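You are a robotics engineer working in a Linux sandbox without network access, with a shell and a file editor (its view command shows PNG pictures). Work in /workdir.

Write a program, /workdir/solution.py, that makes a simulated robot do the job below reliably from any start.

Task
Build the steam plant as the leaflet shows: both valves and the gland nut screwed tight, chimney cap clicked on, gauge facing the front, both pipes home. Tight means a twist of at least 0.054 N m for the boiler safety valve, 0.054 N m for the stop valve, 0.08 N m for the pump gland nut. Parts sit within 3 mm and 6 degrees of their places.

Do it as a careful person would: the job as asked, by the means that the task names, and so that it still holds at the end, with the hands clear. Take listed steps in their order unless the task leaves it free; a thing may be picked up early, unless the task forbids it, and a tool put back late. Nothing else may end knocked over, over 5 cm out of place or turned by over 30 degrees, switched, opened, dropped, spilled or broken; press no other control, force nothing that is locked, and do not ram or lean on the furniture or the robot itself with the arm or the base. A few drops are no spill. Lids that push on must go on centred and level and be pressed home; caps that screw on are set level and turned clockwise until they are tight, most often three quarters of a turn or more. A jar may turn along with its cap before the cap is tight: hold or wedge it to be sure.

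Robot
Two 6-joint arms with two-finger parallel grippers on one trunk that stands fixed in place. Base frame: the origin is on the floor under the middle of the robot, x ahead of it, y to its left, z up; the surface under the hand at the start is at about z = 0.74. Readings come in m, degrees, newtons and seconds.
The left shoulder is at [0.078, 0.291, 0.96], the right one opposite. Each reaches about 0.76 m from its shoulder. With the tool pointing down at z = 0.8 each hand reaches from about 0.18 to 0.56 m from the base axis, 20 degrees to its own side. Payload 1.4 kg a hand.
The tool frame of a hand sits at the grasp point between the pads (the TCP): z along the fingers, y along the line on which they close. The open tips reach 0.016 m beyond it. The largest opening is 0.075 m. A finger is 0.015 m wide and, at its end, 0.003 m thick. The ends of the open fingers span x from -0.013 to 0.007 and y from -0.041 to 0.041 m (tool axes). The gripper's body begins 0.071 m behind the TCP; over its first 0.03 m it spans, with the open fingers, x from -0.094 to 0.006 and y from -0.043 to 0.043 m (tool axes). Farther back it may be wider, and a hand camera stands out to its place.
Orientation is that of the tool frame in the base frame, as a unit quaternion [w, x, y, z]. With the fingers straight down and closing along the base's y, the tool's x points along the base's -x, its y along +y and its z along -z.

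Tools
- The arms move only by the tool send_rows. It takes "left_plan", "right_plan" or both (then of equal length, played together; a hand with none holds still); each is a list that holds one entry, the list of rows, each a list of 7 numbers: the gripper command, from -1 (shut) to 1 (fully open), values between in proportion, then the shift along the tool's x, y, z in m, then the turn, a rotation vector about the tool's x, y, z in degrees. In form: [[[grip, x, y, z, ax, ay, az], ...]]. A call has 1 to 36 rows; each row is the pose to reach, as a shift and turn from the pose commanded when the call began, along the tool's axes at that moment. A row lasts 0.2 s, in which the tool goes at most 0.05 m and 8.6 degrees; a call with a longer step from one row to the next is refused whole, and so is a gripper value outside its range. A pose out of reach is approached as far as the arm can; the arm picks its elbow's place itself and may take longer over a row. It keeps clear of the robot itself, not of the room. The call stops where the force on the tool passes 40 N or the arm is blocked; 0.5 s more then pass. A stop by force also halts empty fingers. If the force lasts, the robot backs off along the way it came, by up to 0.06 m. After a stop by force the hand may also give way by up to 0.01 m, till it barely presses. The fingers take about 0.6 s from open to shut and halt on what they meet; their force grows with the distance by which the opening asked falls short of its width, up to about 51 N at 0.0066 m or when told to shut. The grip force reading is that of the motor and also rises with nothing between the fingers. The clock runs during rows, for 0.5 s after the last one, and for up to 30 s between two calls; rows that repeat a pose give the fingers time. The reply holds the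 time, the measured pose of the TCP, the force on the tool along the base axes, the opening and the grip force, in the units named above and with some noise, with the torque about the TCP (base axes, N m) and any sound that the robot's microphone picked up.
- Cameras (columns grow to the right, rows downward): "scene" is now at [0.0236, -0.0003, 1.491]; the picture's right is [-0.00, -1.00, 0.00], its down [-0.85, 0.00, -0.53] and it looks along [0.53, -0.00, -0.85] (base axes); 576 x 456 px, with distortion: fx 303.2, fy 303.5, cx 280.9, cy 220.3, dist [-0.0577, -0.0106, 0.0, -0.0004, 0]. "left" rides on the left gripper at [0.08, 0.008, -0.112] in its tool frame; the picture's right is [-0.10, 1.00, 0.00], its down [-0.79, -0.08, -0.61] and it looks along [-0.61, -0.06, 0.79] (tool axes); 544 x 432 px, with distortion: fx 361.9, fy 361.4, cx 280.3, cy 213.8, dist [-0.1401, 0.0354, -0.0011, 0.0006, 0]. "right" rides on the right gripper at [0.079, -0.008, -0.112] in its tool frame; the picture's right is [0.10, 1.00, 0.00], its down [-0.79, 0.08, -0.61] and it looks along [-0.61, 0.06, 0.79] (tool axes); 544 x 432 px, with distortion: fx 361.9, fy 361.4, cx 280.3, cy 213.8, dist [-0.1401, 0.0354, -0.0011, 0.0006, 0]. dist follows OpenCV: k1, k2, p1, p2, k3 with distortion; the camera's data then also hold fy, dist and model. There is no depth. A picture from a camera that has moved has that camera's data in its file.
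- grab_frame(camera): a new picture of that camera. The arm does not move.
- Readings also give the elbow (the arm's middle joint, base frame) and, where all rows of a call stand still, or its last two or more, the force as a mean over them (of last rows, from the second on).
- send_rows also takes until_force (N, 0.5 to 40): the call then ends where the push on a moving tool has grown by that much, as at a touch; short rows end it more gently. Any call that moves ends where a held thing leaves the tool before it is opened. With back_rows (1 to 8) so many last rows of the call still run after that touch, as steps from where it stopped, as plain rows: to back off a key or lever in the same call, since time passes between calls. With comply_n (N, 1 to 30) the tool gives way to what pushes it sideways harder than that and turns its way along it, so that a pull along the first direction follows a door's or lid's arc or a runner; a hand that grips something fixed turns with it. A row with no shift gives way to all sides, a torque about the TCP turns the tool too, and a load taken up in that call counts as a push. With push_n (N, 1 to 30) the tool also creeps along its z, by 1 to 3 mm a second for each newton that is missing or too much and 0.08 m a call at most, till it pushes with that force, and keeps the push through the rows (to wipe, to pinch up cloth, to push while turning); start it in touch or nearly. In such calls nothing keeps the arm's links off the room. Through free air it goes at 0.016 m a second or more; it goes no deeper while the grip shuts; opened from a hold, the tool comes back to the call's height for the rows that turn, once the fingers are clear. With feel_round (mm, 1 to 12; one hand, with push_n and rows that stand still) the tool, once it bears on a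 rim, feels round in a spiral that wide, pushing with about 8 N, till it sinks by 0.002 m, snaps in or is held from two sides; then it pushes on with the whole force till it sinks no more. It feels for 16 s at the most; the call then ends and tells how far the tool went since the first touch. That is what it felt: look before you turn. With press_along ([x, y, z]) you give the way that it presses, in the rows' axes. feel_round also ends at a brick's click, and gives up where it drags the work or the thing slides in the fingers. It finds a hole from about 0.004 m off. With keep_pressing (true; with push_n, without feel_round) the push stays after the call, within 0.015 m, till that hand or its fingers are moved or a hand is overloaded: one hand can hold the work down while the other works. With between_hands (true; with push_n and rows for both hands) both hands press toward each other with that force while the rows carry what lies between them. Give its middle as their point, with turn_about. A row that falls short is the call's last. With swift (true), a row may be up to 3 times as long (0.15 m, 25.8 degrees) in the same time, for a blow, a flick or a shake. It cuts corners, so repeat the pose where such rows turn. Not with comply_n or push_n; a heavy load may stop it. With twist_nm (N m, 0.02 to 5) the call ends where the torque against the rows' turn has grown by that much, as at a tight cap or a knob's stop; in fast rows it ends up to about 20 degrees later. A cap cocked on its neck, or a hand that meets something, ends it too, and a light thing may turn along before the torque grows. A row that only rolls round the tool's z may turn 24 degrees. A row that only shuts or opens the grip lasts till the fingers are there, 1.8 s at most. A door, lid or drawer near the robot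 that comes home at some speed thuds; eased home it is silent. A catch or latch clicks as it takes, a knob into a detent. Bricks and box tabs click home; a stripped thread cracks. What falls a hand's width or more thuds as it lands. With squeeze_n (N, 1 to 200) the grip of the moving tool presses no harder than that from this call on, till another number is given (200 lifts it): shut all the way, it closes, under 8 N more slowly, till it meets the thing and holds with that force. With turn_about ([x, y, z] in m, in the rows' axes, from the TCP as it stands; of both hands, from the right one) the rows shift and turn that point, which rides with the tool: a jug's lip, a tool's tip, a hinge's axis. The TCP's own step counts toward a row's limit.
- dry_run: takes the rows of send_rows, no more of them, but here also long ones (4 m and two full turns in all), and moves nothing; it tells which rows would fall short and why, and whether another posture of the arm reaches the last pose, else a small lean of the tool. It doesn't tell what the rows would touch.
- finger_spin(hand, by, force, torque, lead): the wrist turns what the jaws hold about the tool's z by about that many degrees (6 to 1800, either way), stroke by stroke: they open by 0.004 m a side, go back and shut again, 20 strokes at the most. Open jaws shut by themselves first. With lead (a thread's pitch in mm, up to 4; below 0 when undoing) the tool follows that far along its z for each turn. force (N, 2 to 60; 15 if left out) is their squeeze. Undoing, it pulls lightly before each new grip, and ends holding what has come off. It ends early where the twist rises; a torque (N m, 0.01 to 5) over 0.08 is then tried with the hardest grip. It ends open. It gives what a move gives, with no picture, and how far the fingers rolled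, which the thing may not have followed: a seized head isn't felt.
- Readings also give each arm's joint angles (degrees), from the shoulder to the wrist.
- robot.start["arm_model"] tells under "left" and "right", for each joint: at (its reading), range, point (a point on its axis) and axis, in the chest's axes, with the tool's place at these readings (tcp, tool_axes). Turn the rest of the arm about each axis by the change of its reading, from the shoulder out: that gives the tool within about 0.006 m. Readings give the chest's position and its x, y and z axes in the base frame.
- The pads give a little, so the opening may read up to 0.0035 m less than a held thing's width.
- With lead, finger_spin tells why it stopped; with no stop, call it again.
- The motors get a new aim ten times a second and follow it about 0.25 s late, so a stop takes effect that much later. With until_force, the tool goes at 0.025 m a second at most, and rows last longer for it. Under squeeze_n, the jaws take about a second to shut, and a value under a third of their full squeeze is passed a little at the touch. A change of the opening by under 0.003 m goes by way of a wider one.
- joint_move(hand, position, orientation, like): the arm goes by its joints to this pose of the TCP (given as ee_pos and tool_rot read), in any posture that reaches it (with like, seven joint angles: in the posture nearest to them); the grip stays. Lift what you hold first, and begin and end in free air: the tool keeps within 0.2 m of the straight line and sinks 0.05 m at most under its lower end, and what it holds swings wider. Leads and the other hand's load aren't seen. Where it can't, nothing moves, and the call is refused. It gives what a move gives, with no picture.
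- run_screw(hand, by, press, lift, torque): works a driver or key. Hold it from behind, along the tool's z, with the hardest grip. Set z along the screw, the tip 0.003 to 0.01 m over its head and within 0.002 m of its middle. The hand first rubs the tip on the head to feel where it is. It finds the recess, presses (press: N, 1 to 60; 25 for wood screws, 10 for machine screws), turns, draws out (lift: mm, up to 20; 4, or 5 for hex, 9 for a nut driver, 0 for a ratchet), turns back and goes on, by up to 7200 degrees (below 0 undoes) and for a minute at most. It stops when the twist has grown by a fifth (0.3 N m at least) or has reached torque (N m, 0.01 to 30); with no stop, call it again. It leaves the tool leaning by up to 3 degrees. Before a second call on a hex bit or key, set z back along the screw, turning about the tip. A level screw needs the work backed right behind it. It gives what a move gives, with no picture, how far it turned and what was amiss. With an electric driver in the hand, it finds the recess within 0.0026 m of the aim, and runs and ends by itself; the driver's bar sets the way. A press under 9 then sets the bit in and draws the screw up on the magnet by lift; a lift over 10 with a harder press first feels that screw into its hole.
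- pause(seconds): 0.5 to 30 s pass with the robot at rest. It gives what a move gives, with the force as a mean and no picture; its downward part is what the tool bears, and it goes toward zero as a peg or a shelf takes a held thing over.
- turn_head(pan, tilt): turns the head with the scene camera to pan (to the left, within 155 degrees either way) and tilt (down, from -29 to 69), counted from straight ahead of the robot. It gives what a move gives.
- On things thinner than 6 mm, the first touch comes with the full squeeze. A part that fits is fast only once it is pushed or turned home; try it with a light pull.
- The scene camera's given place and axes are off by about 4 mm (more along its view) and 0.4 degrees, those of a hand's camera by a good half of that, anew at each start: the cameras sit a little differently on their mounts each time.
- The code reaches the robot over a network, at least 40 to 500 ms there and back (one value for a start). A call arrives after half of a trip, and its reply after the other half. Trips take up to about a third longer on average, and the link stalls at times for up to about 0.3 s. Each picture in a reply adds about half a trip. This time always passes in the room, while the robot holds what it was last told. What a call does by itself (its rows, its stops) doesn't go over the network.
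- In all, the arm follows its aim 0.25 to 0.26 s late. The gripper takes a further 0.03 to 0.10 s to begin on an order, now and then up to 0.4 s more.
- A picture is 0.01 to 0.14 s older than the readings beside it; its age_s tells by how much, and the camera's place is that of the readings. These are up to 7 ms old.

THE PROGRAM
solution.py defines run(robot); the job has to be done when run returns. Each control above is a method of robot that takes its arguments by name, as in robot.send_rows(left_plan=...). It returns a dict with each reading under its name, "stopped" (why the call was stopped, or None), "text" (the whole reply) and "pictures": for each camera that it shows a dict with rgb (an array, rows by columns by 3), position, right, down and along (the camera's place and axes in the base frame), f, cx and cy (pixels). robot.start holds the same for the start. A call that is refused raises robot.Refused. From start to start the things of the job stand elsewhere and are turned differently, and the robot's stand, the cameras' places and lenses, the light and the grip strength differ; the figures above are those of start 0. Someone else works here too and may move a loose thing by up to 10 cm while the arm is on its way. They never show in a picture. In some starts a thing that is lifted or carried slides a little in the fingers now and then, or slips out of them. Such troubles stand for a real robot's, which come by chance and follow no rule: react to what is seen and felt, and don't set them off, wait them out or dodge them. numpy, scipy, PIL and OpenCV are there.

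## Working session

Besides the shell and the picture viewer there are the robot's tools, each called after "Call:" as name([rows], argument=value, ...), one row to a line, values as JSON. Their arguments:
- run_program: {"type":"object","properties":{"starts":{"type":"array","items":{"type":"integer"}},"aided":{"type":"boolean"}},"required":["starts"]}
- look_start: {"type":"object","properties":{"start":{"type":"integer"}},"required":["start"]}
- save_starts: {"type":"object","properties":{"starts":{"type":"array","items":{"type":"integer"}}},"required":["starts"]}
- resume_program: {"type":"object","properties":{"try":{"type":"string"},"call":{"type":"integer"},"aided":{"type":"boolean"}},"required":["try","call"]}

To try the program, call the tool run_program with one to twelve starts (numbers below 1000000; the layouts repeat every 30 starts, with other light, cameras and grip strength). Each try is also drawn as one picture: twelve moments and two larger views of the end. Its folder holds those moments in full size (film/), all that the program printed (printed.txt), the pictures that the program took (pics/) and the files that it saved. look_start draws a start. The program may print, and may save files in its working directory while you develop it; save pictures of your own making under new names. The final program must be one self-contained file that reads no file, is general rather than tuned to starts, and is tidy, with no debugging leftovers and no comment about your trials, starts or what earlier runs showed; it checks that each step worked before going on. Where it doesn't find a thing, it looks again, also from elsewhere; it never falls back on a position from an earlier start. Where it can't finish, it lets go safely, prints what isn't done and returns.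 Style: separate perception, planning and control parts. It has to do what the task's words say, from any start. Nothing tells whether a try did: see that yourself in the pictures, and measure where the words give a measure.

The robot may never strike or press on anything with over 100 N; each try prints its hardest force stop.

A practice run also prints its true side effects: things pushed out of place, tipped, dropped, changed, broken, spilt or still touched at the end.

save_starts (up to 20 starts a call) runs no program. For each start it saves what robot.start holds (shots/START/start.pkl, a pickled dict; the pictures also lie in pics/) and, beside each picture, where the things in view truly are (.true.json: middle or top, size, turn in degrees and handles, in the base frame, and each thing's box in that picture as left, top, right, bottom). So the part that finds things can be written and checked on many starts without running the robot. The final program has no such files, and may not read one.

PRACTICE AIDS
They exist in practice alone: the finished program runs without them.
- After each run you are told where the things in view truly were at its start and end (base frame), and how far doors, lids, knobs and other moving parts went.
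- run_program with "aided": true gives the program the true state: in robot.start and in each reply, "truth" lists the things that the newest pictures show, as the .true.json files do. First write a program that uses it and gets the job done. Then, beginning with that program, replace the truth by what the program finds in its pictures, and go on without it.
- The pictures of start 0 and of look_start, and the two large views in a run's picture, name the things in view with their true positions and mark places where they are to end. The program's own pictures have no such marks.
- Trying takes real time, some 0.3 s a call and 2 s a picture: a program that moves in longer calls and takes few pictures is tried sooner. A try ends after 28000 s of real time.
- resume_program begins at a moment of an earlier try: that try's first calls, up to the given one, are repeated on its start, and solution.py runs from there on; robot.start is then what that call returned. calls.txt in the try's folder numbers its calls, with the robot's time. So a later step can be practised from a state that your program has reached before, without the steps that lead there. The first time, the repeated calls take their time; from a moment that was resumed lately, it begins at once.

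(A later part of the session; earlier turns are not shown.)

View /tmp/a.png

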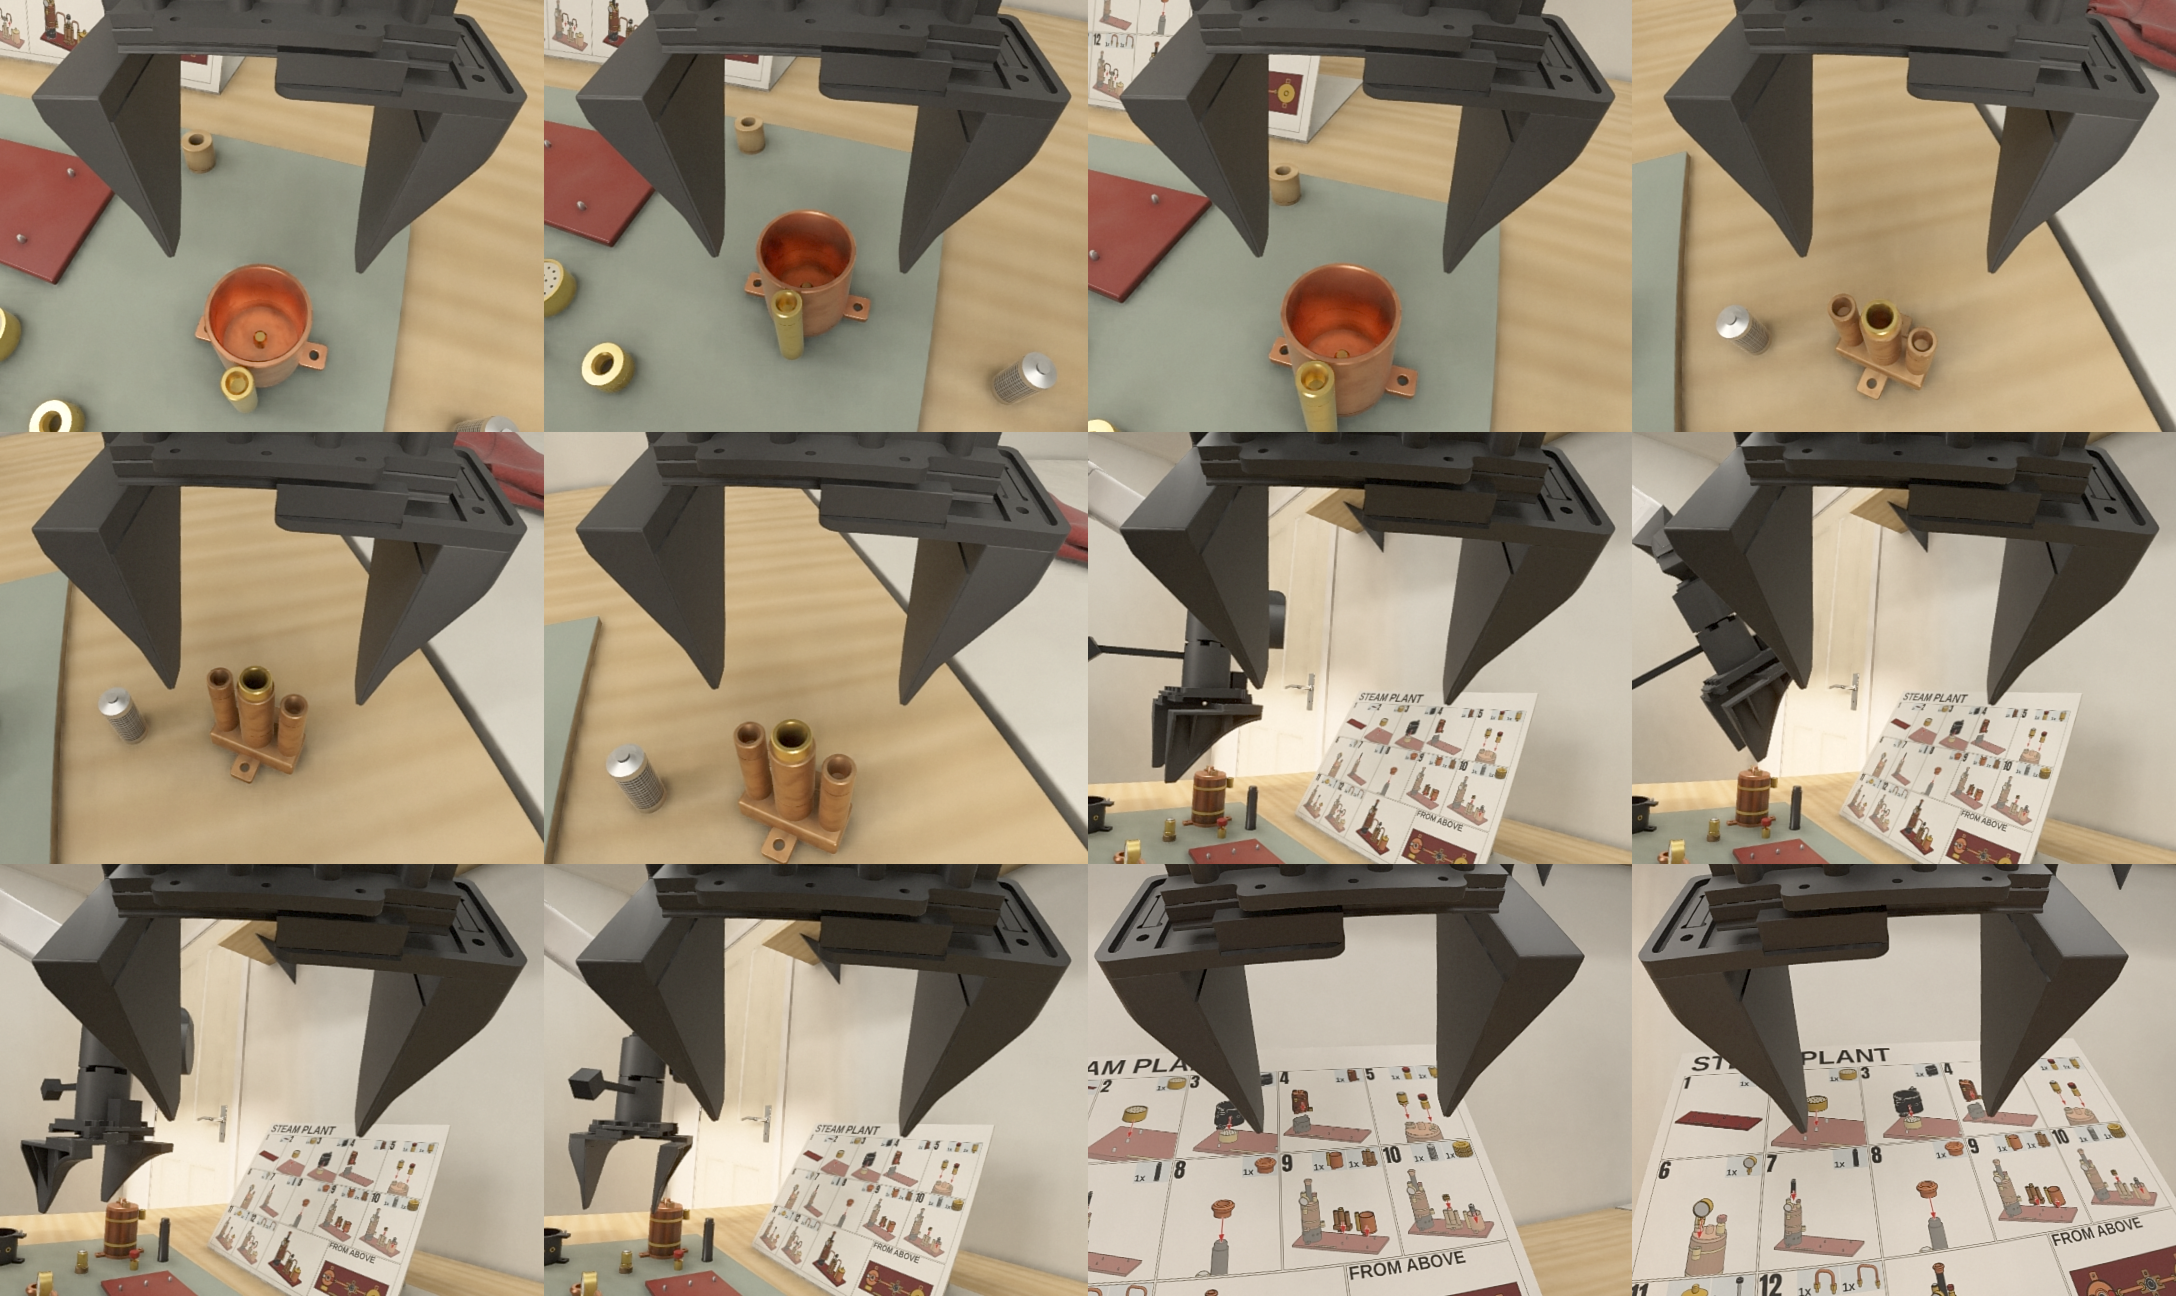

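```bash
cd /workdir; ls; ls src dev; wc -l src/*.py; cat src/00_geometry.py src/10_shape.py
```

```text
dev
pics
runs
shots
solution.py
src
start0
dev:
S.py
__pycache__
build.py
calib.py
calib2.py
calib3.py
calib4.py
cover.py
crops.py
dl.py
fing.pkl
fing.py
fing2.py
fing3.py
kin.py
lying.json
lying.py
rec.py
reg.py
show.py
tab.py
tune.py
viz.py

src:
00_geometry.py
10_shape.py
12_parts.py
14_hand_shape.py
20_fit.py
30_arm.py
40_hand.py
  121 src/00_geometry.py
  184 src/10_shape.py
  187 src/12_parts.py
   29 src/14_hand_shape.py
  268 src/20_fit.py
  153 src/30_arm.py
  160 src/40_hand.py
 1102 total
"""Builds the model steam plant with two arms.

Perception fits solid models of the parts to the edges in the pictures.
Planning searches grasps, regrasps and clear paths with a model of the arms.
Control servos a held part onto its seat, watched by both hand cameras.
"""
import itertools
from dataclasses import dataclass, field

import cv2
import numpy as np
from scipy.spatial import ConvexHull, cKDTree
from scipy.spatial.transform import Rotation

cv2.setNumThreads(1)

# =============================================================================
# Geometry
# =============================================================================

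MM = 1e-3
DEG = np.pi / 180
X_AXIS, Y_AXIS, UP = np.eye(3)


def unit(v):
    v = np.asarray(v, float)
    return v / np.maximum(np.linalg.norm(v, axis=-1, keepdims=True), 1e-12)


def cross(a, b):
    a, b = np.asarray(a), np.asarray(b)
    return np.stack([a[..., 1] * b[..., 2] - a[..., 2] * b[..., 1],
                     a[..., 2] * b[..., 0] - a[..., 0] * b[..., 2],
                     a[..., 0] * b[..., 1] - a[..., 1] * b[..., 0]], -1)


def dot(a, b):
    return np.einsum("...i,...i->...", a, b)


def rotation(vector):
    return cv2.Rodrigues(np.asarray(vector, float))[0]


def rotation_vector(matrix):
    return Rotation.from_matrix(matrix).as_rotvec()


def pose(rot=None, at=(0, 0, 0)):
    out = np.eye(4)
    if rot is not None:
        out[:3, :3] = rot
    out[:3, 3] = at
    return out


def shift(x=0.0, y=0.0, z=0.0):
    return pose(at=(x, y, z))


def turn(axis, angle, about=(0, 0, 0)):
    rot = rotation(np.asarray(axis, float) * angle)
    return pose(rot, about - rot @ np.asarray(about, float))


def inverse(frame):
    rot = frame[:3, :3].T
    return pose(rot, -rot @ frame[:3, 3])


def carry(frame, points):
    return np.asarray(points) @ frame[:3, :3].T + frame[:3, 3]


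def twist_to_pose(twist):
    return pose(rotation(twist[3:]), twist[:3])


def twist_between(a, b):
    """The shift and turn that lead from pose a to pose b, in a's axes."""
    step = inverse(a) @ b
    return np.r_[step[:3, 3], rotation_vector(step[:3, :3])]


def blend(a, b, share):
    return a @ twist_to_pose(twist_between(a, b) * share)


def angle_between(a, b):
    return np.arccos(np.clip(dot(unit(a), unit(b)), -1, 1))


def align(a, b):
    """The least rotation that takes direction a to direction b."""
    axis = cross(a, b)
    if np.linalg.norm(axis) < 1e-9:
        axis = basis(a)[:, 0]
    return rotation(unit(axis) * angle_between(a, b))


def basis(z):
    z = unit(z)
    x = X_AXIS if abs(z[0]) < 0.9 else Y_AXIS
    x = unit(x - z * (x @ z))
    return np.stack([x, cross(z, x), z], 1)


def heading(vector):
    return np.arctan2(vector[1], vector[0])


def wrap(angle):
    return (angle + np.pi) % (2 * np.pi) - np.pi


def tool_rotation(yaw, pitch, roll=0.0):
    """Fingers down, then leant by pitch toward the heading yaw, then rolled."""
    return (rotation(UP * yaw) @ rotation(-Y_AXIS * pitch) @ np.diag([-1.0, 1.0, -1.0])
            @ rotation(UP * roll))


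# =============================================================================
# Solid models
# =============================================================================

EDGE_STEP = 1.2 * MM
SKIN_STEP = 2.5 * MM
CREASE_WEIGHT = 0.5


def midpoints(length, step, most=60):
    count = int(np.clip(round(length / step), 1, most))
    return (np.arange(count) + 0.5) / count


class Shape:
    """A solid of turned and convex pieces, given in mm, sampled for seeing and touching."""

    def __init__(self, edge_step=EDGE_STEP, skin_step=SKIN_STEP):
        self.edge_step, self.skin_step = edge_step, skin_step
        self.blocks = []
        self._cones, self._edges, self._limbs, self._skin = [], [], [], []

    def turned(self, material, profile, at=(0, 0, 0), axis=UP, crease=CREASE_WEIGHT):
        """A body of revolution; the (radius, height) profile runs counter-clockwise."""
        profile, origin, axes = np.array(profile, float) * MM, np.array(at) * MM, basis(axis)
        runs = np.diff(profile, axis=0)
        normals = unit(np.stack([runs[:, 1], -runs[:, 0]], 1))

        def ring(radius, step):
            angle = 2 * np.pi * midpoints(max(2 * np.pi * radius, 8 * step), step, 90)
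            return np.outer(np.cos(angle), axes[:, 0]) + np.outer(np.sin(angle), axes[:, 1])

        for (r0, z0), (r1, z1), (nr, nz) in zip(profile, profile[1:], normals):
            if abs(z1 - z0) < 1e-5:
                z1 = z0 + 1e-5
            self._cones.append(np.r_[origin + axes[:, 2] * z0, axes[:, 2], z1 - z0, r0, r1])
            length = np.hypot(r1 - r0, z1 - z0)
            for share in midpoints(length, self.skin_step):
                r, z = r0 + (r1 - r0) * share, z0 + (z1 - z0) * share
                out = ring(r, self.skin_step)
                self._add_skin(origin + out * r + axes[:, 2] * z, out * nr + axes[:, 2] * nz,
                               material)
            if nr > 0.3:
                for share in midpoints(length, self.edge_step):
                    r, z = r0 + (r1 - r0) * share, z0 + (z1 - z0) * share
                    self._limbs.append(np.r_[origin + axes[:, 2] * z, axes[:, 2], r, nr, nz])
        for i, (r, z) in enumerate(profile):
            if r > 0:
                before, after = normals[max(i - 1, 0)], normals[min(i, len(normals) - 1)]
                sharp = before @ after < 0.65 or i in (0, len(profile) - 1)
                out = ring(r, self.edge_step)
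                self._add_edge(origin + out * r + axes[:, 2] * z, cross(axes[:, 2], out),
                               out * before[0] + axes[:, 2] * before[1],
                               out * after[0] + axes[:, 2] * after[1], crease * sharp)
        return self

    def rod(self, material, radius, low, high, **place):
        return self.turned(material, [(0, low), (radius, low), (radius, high), (0, high)], **place)

    def tube(self, material, radius, bore, low, high, floor=None, **place):
        """A rod bored from the top, down to its floor or right through."""
        wall = [(radius, low), (radius, high), (bore, high)]
        if floor is None:
            return self.turned(material, [(bore, low)] + wall + [(bore, low)], **place)
        return self.turned(material, [(0, low)] + wall + [(bore, floor), (0, floor)], **place)

    def bent(self, material, radius, path):
        for a, b in zip(path, path[1:]):
            run = np.subtract(b, a)
            self.turned(material, [(radius, 0), (radius, np.linalg.norm(run))], at=a,
                        axis=unit(run), crease=0)
        return self

    def convex(self, material, corners, crease=CREASE_WEIGHT):
        corners = np.array(corners, float) * MM
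        hull = ConvexHull(corners)
        self.blocks.append((np.unique(hull.equations.round(6), axis=0), corners))
        for i, (face, others) in enumerate(zip(hull.simplices, hull.neighbors)):
            normal = hull.equations[i, :3]
            a, b, c = corners[face]
            u, v = np.meshgrid(midpoints(np.linalg.norm(b - a), self.skin_step, 120),
                               midpoints(np.linalg.norm(c - a), self.skin_step, 120))
            keep = u + v <= 1
            inside = a + np.outer(u[keep], b - a) + np.outer(v[keep], c - a)
            self._add_skin(np.vstack([inside, a, b, c]), normal, material)
            for k, j in enumerate(others):
                other = hull.equations[j, :3]
                if j > i and normal @ other < 0.9999:
                    p, q = corners[np.sort(np.delete(face, k))]
                    share = midpoints(np.linalg.norm(q - p), self.edge_step, 120)
                    self._add_edge(p + np.outer(share, q - p), unit(q - p), normal, other,
                                   crease * (normal @ other < 0.3))
        return self

    def box(self, material, x, y, z, **look):
        return self.convex(material, list(itertools.product(x, y, z)), **look)

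    def mark(self, radius, at, axis=UP, weight=CREASE_WEIGHT):
        """A circle drawn on the surface, such as the rim of a small hole."""
        axes = basis(axis)
        angle = 2 * np.pi * midpoints(2 * np.pi * radius * MM, self.edge_step * 0.8)
        out = np.outer(np.cos(angle), axes[:, 0]) + np.outer(np.sin(angle), axes[:, 1])
        self._add_edge((at + out * radius) * MM, cross(axes[:, 2], out), axes[:, 2], axes[:, 2],
                       weight)
        return self

    def _add_edge(self, points, tangent, before, after, crease):
        columns = [np.broadcast_to(v, points.shape) for v in (points, tangent, before, after)]
        self._edges.append(np.c_[np.hstack(columns), np.full(len(points), crease)])

    def _add_skin(self, points, normal, material):
        self._skin.append(np.c_[points, np.broadcast_to(normal, points.shape),
                                np.full(len(points), material)])

    def done(self):
        self.cones = np.array(self._cones).reshape(-1, 9)
        self.limbs = np.array(self._limbs).reshape(-1, 9)
        self.edges = np.vstack(self._edges)
        skin = np.vstack(self._skin)
        self.skin, self.skin_normal, self.material = skin[:, :3], skin[:, 3:6], skin[:, 6].astype(int)
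        every = np.vstack([self.skin, self.edges[:, :3]])
        self.hull = every[ConvexHull(every).vertices]
        self.low, self.high = every.min(0), every.max(0)
        self.middle = (self.low + self.high) / 2
        self.radius = np.linalg.norm(every - self.middle, axis=1).max()
        return self

    def outline(self, eye):
        """Edges that face an eye: points, tangents, outward normals, weights, silhouette flags."""
        points, tangent = self.edges[:, :3], self.edges[:, 3:6]
        before, after = self.edges[:, 6:9], self.edges[:, 9:12]
        sight = eye - points
        front_a, front_b = dot(before, sight) > 0, dot(after, sight) > 0
        rim = front_a ^ front_b
        weight = np.where(rim, 1.0, self.edges[:, 12] * front_a)
        groups = [(points, tangent, unit(before + after), weight, rim)]
        if len(self.limbs):
            centre, axis = self.limbs[:, :3], self.limbs[:, 3:6]
            radius, nr, nz = self.limbs[:, 6:].T
            height = dot(eye - centre, axis)
            flat = eye - centre - axis * height[:, None]
            cosine = (nr * radius - nz * height) / (nr * np.linalg.norm(flat, axis=1) + 1e-9)
            sine = np.sqrt(np.maximum(1 - cosine ** 2, 0))
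            flat = unit(flat)
            for side in (1, -1):
                out = flat * cosine[:, None] + cross(axis, flat) * (side * sine)[:, None]
                groups.append((centre + out * radius[:, None],
                               axis * nr[:, None] - out * nz[:, None],
                               out * nr[:, None] + axis * nz[:, None],
                               1.0 * (sine > 0.05), np.ones(len(sine), bool)))
        return [np.concatenate(column) for column in zip(*groups)]

    def hides(self, points, eye):
        """Which of the points the solid hides from an eye (all in its own frame)."""
        hidden = np.zeros(len(points), bool)
        ray = points - eye
        reach = np.clip(ray @ (self.middle - eye) / dot(ray, ray), 0, 1)
        near = np.linalg.norm(eye + ray * reach[:, None] - self.middle, axis=1) < self.radius
        if not near.any():
            return hidden
        ray = ray[near]
        hit = np.zeros(len(ray), bool)
        for planes, _ in self.blocks:
            rate = ray @ planes[:, :3].T
            when = -(planes[:, :3] @ eye + planes[:, 3]) / np.where(abs(rate) < 1e-12, 1e-12, rate)
            enter = np.where(rate < 0, when, 0).max(1)
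            hit |= enter < np.where(rate >= 0, when, 1).min(1).clip(max=1)
        if len(self.cones):
            offset, axis = eye - self.cones[:, :3], self.cones[:, 3:6]
            length, r0, r1 = self.cones[:, 6:].T
            slope, z0, rise = (r1 - r0) / length, dot(offset, axis), ray @ axis.T
            r = r0 + slope * z0
            a = dot(ray, ray)[:, None] - rise ** 2 * (1 + slope ** 2)
            b = ray @ offset.T - rise * (z0 + r * slope)
            square = b * b - a * (dot(offset, offset) - z0 ** 2 - r ** 2)
            root = np.sqrt(np.maximum(square, 0))
            for sign in (1, -1):
                when = (sign * root - b) / np.where(abs(a) < 1e-15, 1e-15, a)
                share = (z0 + rise * when) / length
                hit |= ((square > 0) & (when > 0) & (when < 1) & (share >= 0) & (share <= 1)).any(1)
        hidden[near] = hit
        return hidden
```

```bash
cd /workdir; cat src/12_parts.py src/14_hand_shape.py
```

```text
# Each part's frame: z up from its lowest face, x to the plant's right, y to its back.

(BRASS, COPPER, BRONZE, LAGGING, BLACK, STEEL, MESH, WHITE, RED, ENAMEL, WOOD, MAT,
 TABLE) = range(13)


def add_lugs(shape, material, hole, reach, low, high, half_width, bore):
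    for side in (1, -1):
        shape.box(material, (-half_width, half_width), (side * (reach - 17), side * reach),
                  (low, high))
        if bore:
            shape.mark(bore, (0, side * hole, high), weight=1.0)


def add_pin(shape, x, y, z, radius, height, taper):
    shape.turned(STEEL, [(radius, 0), (radius, height - taper), (radius / 2, height), (0, height)],
                 at=(x, y, z), crease=0)


def board_shape(half_x=360.1, half_y=149.7, top=9):
    return Shape(6 * MM, 15 * MM).box(MAT, (-half_x, half_x), (-half_y, half_y), (0, top)).done()


def bedplate_shape(half_x=137.6, half_y=51.3, top=7.2, boiler_x=-95.2, pump_x=11.1, tank_x=98.3,
                   boiler_pin=36.1, pump_pin=19, tank_pin=32.1, pin=2.3, pin_height=7.7, taper=2.8,
                   label_left=-70.1, label_right=0.1, label_front=-47.3, label_back=-40.2):
    shape = Shape(3 * MM, 5 * MM).box(ENAMEL, (-half_x, half_x), (-half_y, half_y), (0, top))
    shape.edge_step = 1.5 * MM
    shape.box(BRASS, (label_left, label_right), (label_front, label_back), (top, top + 0.2))
    shape.edge_step, shape.skin_step = 0.8 * MM, SKIN_STEP
    add_pin(shape, boiler_x, 0, top, pin, pin_height, taper)
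    for x, y in (boiler_x, boiler_pin), (pump_x, pump_pin), (tank_x, tank_pin):
        add_pin(shape, x, y, top, pin, pin_height, taper)
        add_pin(shape, x, -y, top, pin, pin_height, taper)
    return shape.done()


def holder_shape(radius=9.1, bore=4.1, top=11.3):
    return Shape().tube(WOOD, radius, bore, 0, top, floor=3).done()


def cup_shape(radius=11.9, bore=6.1, top=25.7):
    return holder_shape(radius, bore, top)


def burner_shape(radius=16.9, face=14.8, top=17.2):
    shape = Shape().turned(BRASS, [(0, 0), (radius, 0), (radius, top), (face, top)])
    return shape.turned(WHITE, [(face, top), (0, top)], crease=0).done()


def firebox_shape(radius=28.2, bore=24.9, top=44.8, hole=36, reach=42.6, lug=4.8, half_width=6.8,
                  pin=2.4, pin_height=7.2):
    shape = Shape().tube(BLACK, radius, bore, 0, top, crease=0.3)
    add_lugs(shape, BLACK, hole, reach, 0, lug, half_width, 0)
    add_lugs(shape, BLACK, hole, reach, top - lug, top, half_width, 0)
    for side in (1, -1):
        add_pin(shape, 0, side * hole, top, pin, pin_height, 2)
    return shape.done()


def boiler_shape(radius=28.1, foot=5.3, band_a=20.5, band_b=62.6, band=4.4, rim=82, shoulder=86.8, crown=87.6,
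                 hole=35.9, reach=42.7, lug=4.3, half_width=7.1, spigot=6, spigot_top=99.8,
                 bush_x=-19.4, bush=7.3, bush_top=96.4, stud_x=19.6, stud=2.9, stud_top=97.4, boss=6.9,
                 boss_top=90.8, cup=6.6, cup_bore=4.9, pipe_x=37.9, pipe_low=0.1, pipe_top=16.1,
                 gauge_y=-36.8, gauge_low=59.8, gauge_top=77.1):
    shape = Shape().turned(COPPER, [(0, 0), (radius, 0), (radius, foot)], crease=0.3)
    heights = [foot, band_a, band_a + band, band_b, band_b + band, rim]
    for i, (low, high) in enumerate(zip(heights, heights[1:])):
        shape.turned(BRASS if i % 2 else LAGGING, [(radius, low), (radius, high)], crease=i % 2)
    shape.turned(COPPER, [(radius, rim), (radius, shoulder), (spigot, crown),
                          (spigot, spigot_top - 1.5), (spigot - 1.5, spigot_top), (0, spigot_top)])
    add_lugs(shape, COPPER, hole, reach, 0, lug, half_width, 2.6)
    shape.tube(BRONZE, bush, 4.5, shoulder, bush_top, floor=crown, at=(bush_x, 0, 0))
    shape.rod(BRONZE, boss, shoulder, boss_top, at=(stud_x, 0, 0))
    shape.rod(BRASS, stud, boss_top, stud_top, at=(stud_x, 0, 0))
    shape.tube(BRASS, cup, cup_bore, pipe_low, pipe_top, floor=pipe_low + 6, at=(pipe_x, 0, 0))
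    shape.tube(BRASS, cup, cup_bore, gauge_low, gauge_top, floor=gauge_low + 6, at=(0, gauge_y, 0))
    return shape.done()


def safety_valve_shape(thread=3.5, seat=6.3, nut=7.8, nut_top=10.9, body=7.8, body_top=27.3, cap=5.4,
                       top=30.7):
    shape = Shape().turned(BRASS, [(0, 0), (thread - 0.6, 0), (thread, 0.6), (thread, seat),
                                   (nut, seat), (nut, nut_top), (body - 1.5, nut_top + 0.1),
                                   (body, nut_top + 2), (body, body_top), (cap, body_top + 1)],
                           crease=0.3)
    return shape.turned(STEEL, [(cap, body_top + 1), (cap, top - 1), (0, top)]).done()


def stop_valve_shape(body=6.6, body_top=14.6, stem=3.5, wheel=7.8, wheel_low=20.6, top=29.9):
    shape = Shape().turned(BRASS, [(0, 0), (body, 0), (body, body_top), (stem, body_top + 0.5)])
    shape.turned(COPPER, [(stem, body_top + 0.5), (stem, wheel_low)], crease=0)
    return shape.turned(RED, [(0, wheel_low), (wheel - 1, wheel_low), (wheel, wheel_low + 1),
                              (wheel, top - 1), (wheel - 1, top), (0, top)]).done()


def add_union(shape, x, tip, seat, nut, nut_top):
    shape.turned(BRASS, [(0, 0), (tip - 1.2, 0), (tip, 2), (tip, seat), (nut, seat), (nut, nut_top),
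                         (0, nut_top)], at=(x, 0, 0), crease=0.3)


def gauge_shape(tip=4, seat=10.7, nut=5.8, nut_top=18.2, stem=2.3, centre=39.4, case=14.8, bezel=15.9,
                dial=13.8, front=7, back=6.5):
    shape = Shape()
    add_union(shape, 0, tip, seat, nut, nut_top)
    shape.turned(COPPER, [(stem, nut_top), (stem, centre - case)], crease=0)
    place = dict(at=(0, 0, centre), axis=-Y_AXIS)
    shape.turned(BRASS, [(0, -back), (case, -back), (case, front - 3), (bezel, front - 2),
                         (bezel, front), (dial, front)], **place)
    return shape.turned(WHITE, [(dial, front), (0, front)], crease=0.5, **place).done()


def chimney_shape(radius=9.1, shoulder=66.4, spigot=7.3, top=74.5):
    return Shape().turned(BLACK, [(6.4, 12), (6.4, 0), (radius, 0), (radius, shoulder),
                                  (spigot, shoulder), (spigot, top - 1.5), (spigot - 1.5, top),
                                  (0, top)], crease=0.2).done()


def cap_shape(skirt=10.5, flare=9.5, brim=13.9, brim_low=11, brim_high=11.7, crown=11.6, bore=7.7, top=15.9):
    return Shape().turned(COPPER, [(bore, 0), (skirt, 0), (skirt, flare), (brim, brim_low),
                                   (brim, brim_high), (crown, top), (bore, top), (bore, 0)]).done()


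def pump_shape(half_x=26.4, half_y=11.4, base=13.3, hole=19.1, reach=25.8, lug=4.5, half_width=6.9, barrel=9.4,
               barrel_top=65.8, neck=7.8, neck_bore=5.8, top=72.4, column=6.7, column_x=20,
               column_top=61.4, column_bore=4.7):
    shape = Shape().box(BRONZE, (-half_x, half_x), (-half_y, half_y), (0, base))
    add_lugs(shape, BRONZE, hole, reach, 0, lug, half_width, 2.6)
    shape.rod(BRONZE, barrel, base, barrel_top)
    shape.tube(BRASS, neck, neck_bore, barrel_top, top, floor=barrel_top + 1)
    for side in (1, -1):
        shape.tube(BRONZE, column, column_bore, base, column_top, floor=column_top - 10,
                   at=(side * column_x, 0, 0))
    return shape.done()


def tank_shape(radius=24.8, bore=22.6, top=57.7, hole=32.1, reach=38.7, lug=4.9, half_width=6.8, column=6.7,
               column_x=-32.9, column_low=0, column_top=61.6, column_bore=4.5):
    shape = Shape().tube(COPPER, radius, bore, 0, top, floor=3)
    add_lugs(shape, COPPER, hole, reach, 0, lug, half_width, 2.6)
    return shape.tube(BRASS, column, column_bore, column_low, column_top, floor=column_top - 10,
                      at=(column_x, 0, 0)).done()


def strainer_shape(radius=9, foot=6.1, head=33.9, shoulder=39.8, knob=3, neck=41.8, top=42):
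    shape = Shape().turned(STEEL, [(5, 6), (5, 0), (radius, 0), (radius, foot)], crease=0.2)
    shape.turned(MESH, [(radius, foot), (radius, head)], crease=0)
    return shape.turned(STEEL, [(radius, head), (radius, shoulder), (knob, neck), (knob, top),
                                (0, top)], crease=0.2).done()


def nut_shape(radius=11.7, bore=6.4, top=15.8):
    return Shape().tube(BRASS, radius, bore, 0, top).done()


def lid_shape(plug=21.5, seat=7.3, radius=25.2, rim=8.5, knob=6.9, neck=15.6, top=26.6):
    return Shape().turned(BRASS, [(0, 0), (plug, 0), (plug, seat), (radius, seat), (radius, rim),
                                  (knob, neck), (knob, top - 1.5), (knob - 1.5, top),
                                  (0, top)]).done()


def ram_shape(rod=4.8, neck=67, waist=6.9, knob=11.1, knob_low=70.3, knob_high=81, brow=7.6, brow_z=84.3,
              top=86.7):
    shape = Shape().turned(STEEL, [(0, 0), (rod, 0), (rod, neck)])
    return shape.turned(BLACK, [(0, neck), (waist, neck), (knob, knob_low), (knob, knob_high),
                                (brow, brow_z), (0, top)], crease=0).done()


def pipe_shape(half_span, top, tip=2.8, seat=9, nut=5.2, nut_top=17, radius=3, bend=11):
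    shape = Shape()
    arc = [(half_span - bend + bend * np.cos(a), 0, top - radius - bend + bend * np.sin(a))
           for a in np.linspace(0, np.pi / 2, 5)]
    leg = [(half_span, 0, nut_top)] + arc
    shape.bent(COPPER, radius, leg + [(-x, y, z) for x, y, z in leg[::-1]])
    for side in (1, -1):
        add_union(shape, side * half_span, tip, seat, nut, nut_top)
    return shape.done()


def wide_pipe_shape(half_span=24.1, top=59.7, bend=11.8, radius=2.9, nut=5.9, nut_top=17.3):
    return pipe_shape(half_span, top, bend=bend, radius=radius, nut=nut, nut_top=nut_top)


def narrow_pipe_shape(half_span=17, top=47.6, bend=11.8, radius=2.9, nut=5.8, nut_top=17.3):
    return pipe_shape(half_span, top, bend=bend, radius=radius, nut=nut, nut_top=nut_top)


# The gripper in its tool frame; a finger's y counts outward from its pad.

def finger_shape(side, tip=16.2, tip_back=-7, tip_front=5.3, tip_inner=0.7, tip_thick=3.6, waist=-13.3,
                 waist_back=-29.3, waist_inner=0.9, waist_thick=7.2, heel=-54.5, heel_back=-61.3,
                 heel_inner=2.3, heel_thick=24.2, front=7.2, root=-66):
    def section(z, x, y):
        return [(a, side * b, z) for a in x for b in y]

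    joint = section(waist, (waist_back, front), (waist_inner, waist_thick))
    shape = Shape(1.2 * MM, 4 * MM)
    shape.convex(BLACK, joint + section(tip, (tip_back, tip_front), (tip_inner, tip_thick)), crease=0)
    shape.convex(BLACK, joint + [corner for z in (heel, root) for corner in section(
        z, (heel_back, front), (heel_inner, heel_thick))], crease=0).done()
    height = shape.edges[:, 2] / MM
    shape.edges = shape.edges[(abs(height - waist) > 0.01) & (height > heel + 10)]
    return shape


def slider_shape(side):
    across = (-88, 7) if side > 0 else (-94, 1)
    return Shape(5 * MM, 6 * MM).box(BLACK, across, (-37 * side, 24 * side), (-73, -64)).done()


def palm_shape():
    shape = Shape(5 * MM, 6 * MM).box(BLACK, (-94, 7), (-43, 43), (-101, -71))
    shape.convex(BLACK, [(-44 + 36 * np.cos(a), 36 * np.sin(a), z) for z in (-101, -200)
                         for a in np.arange(8) * np.pi / 4])
    return shape.done()
```

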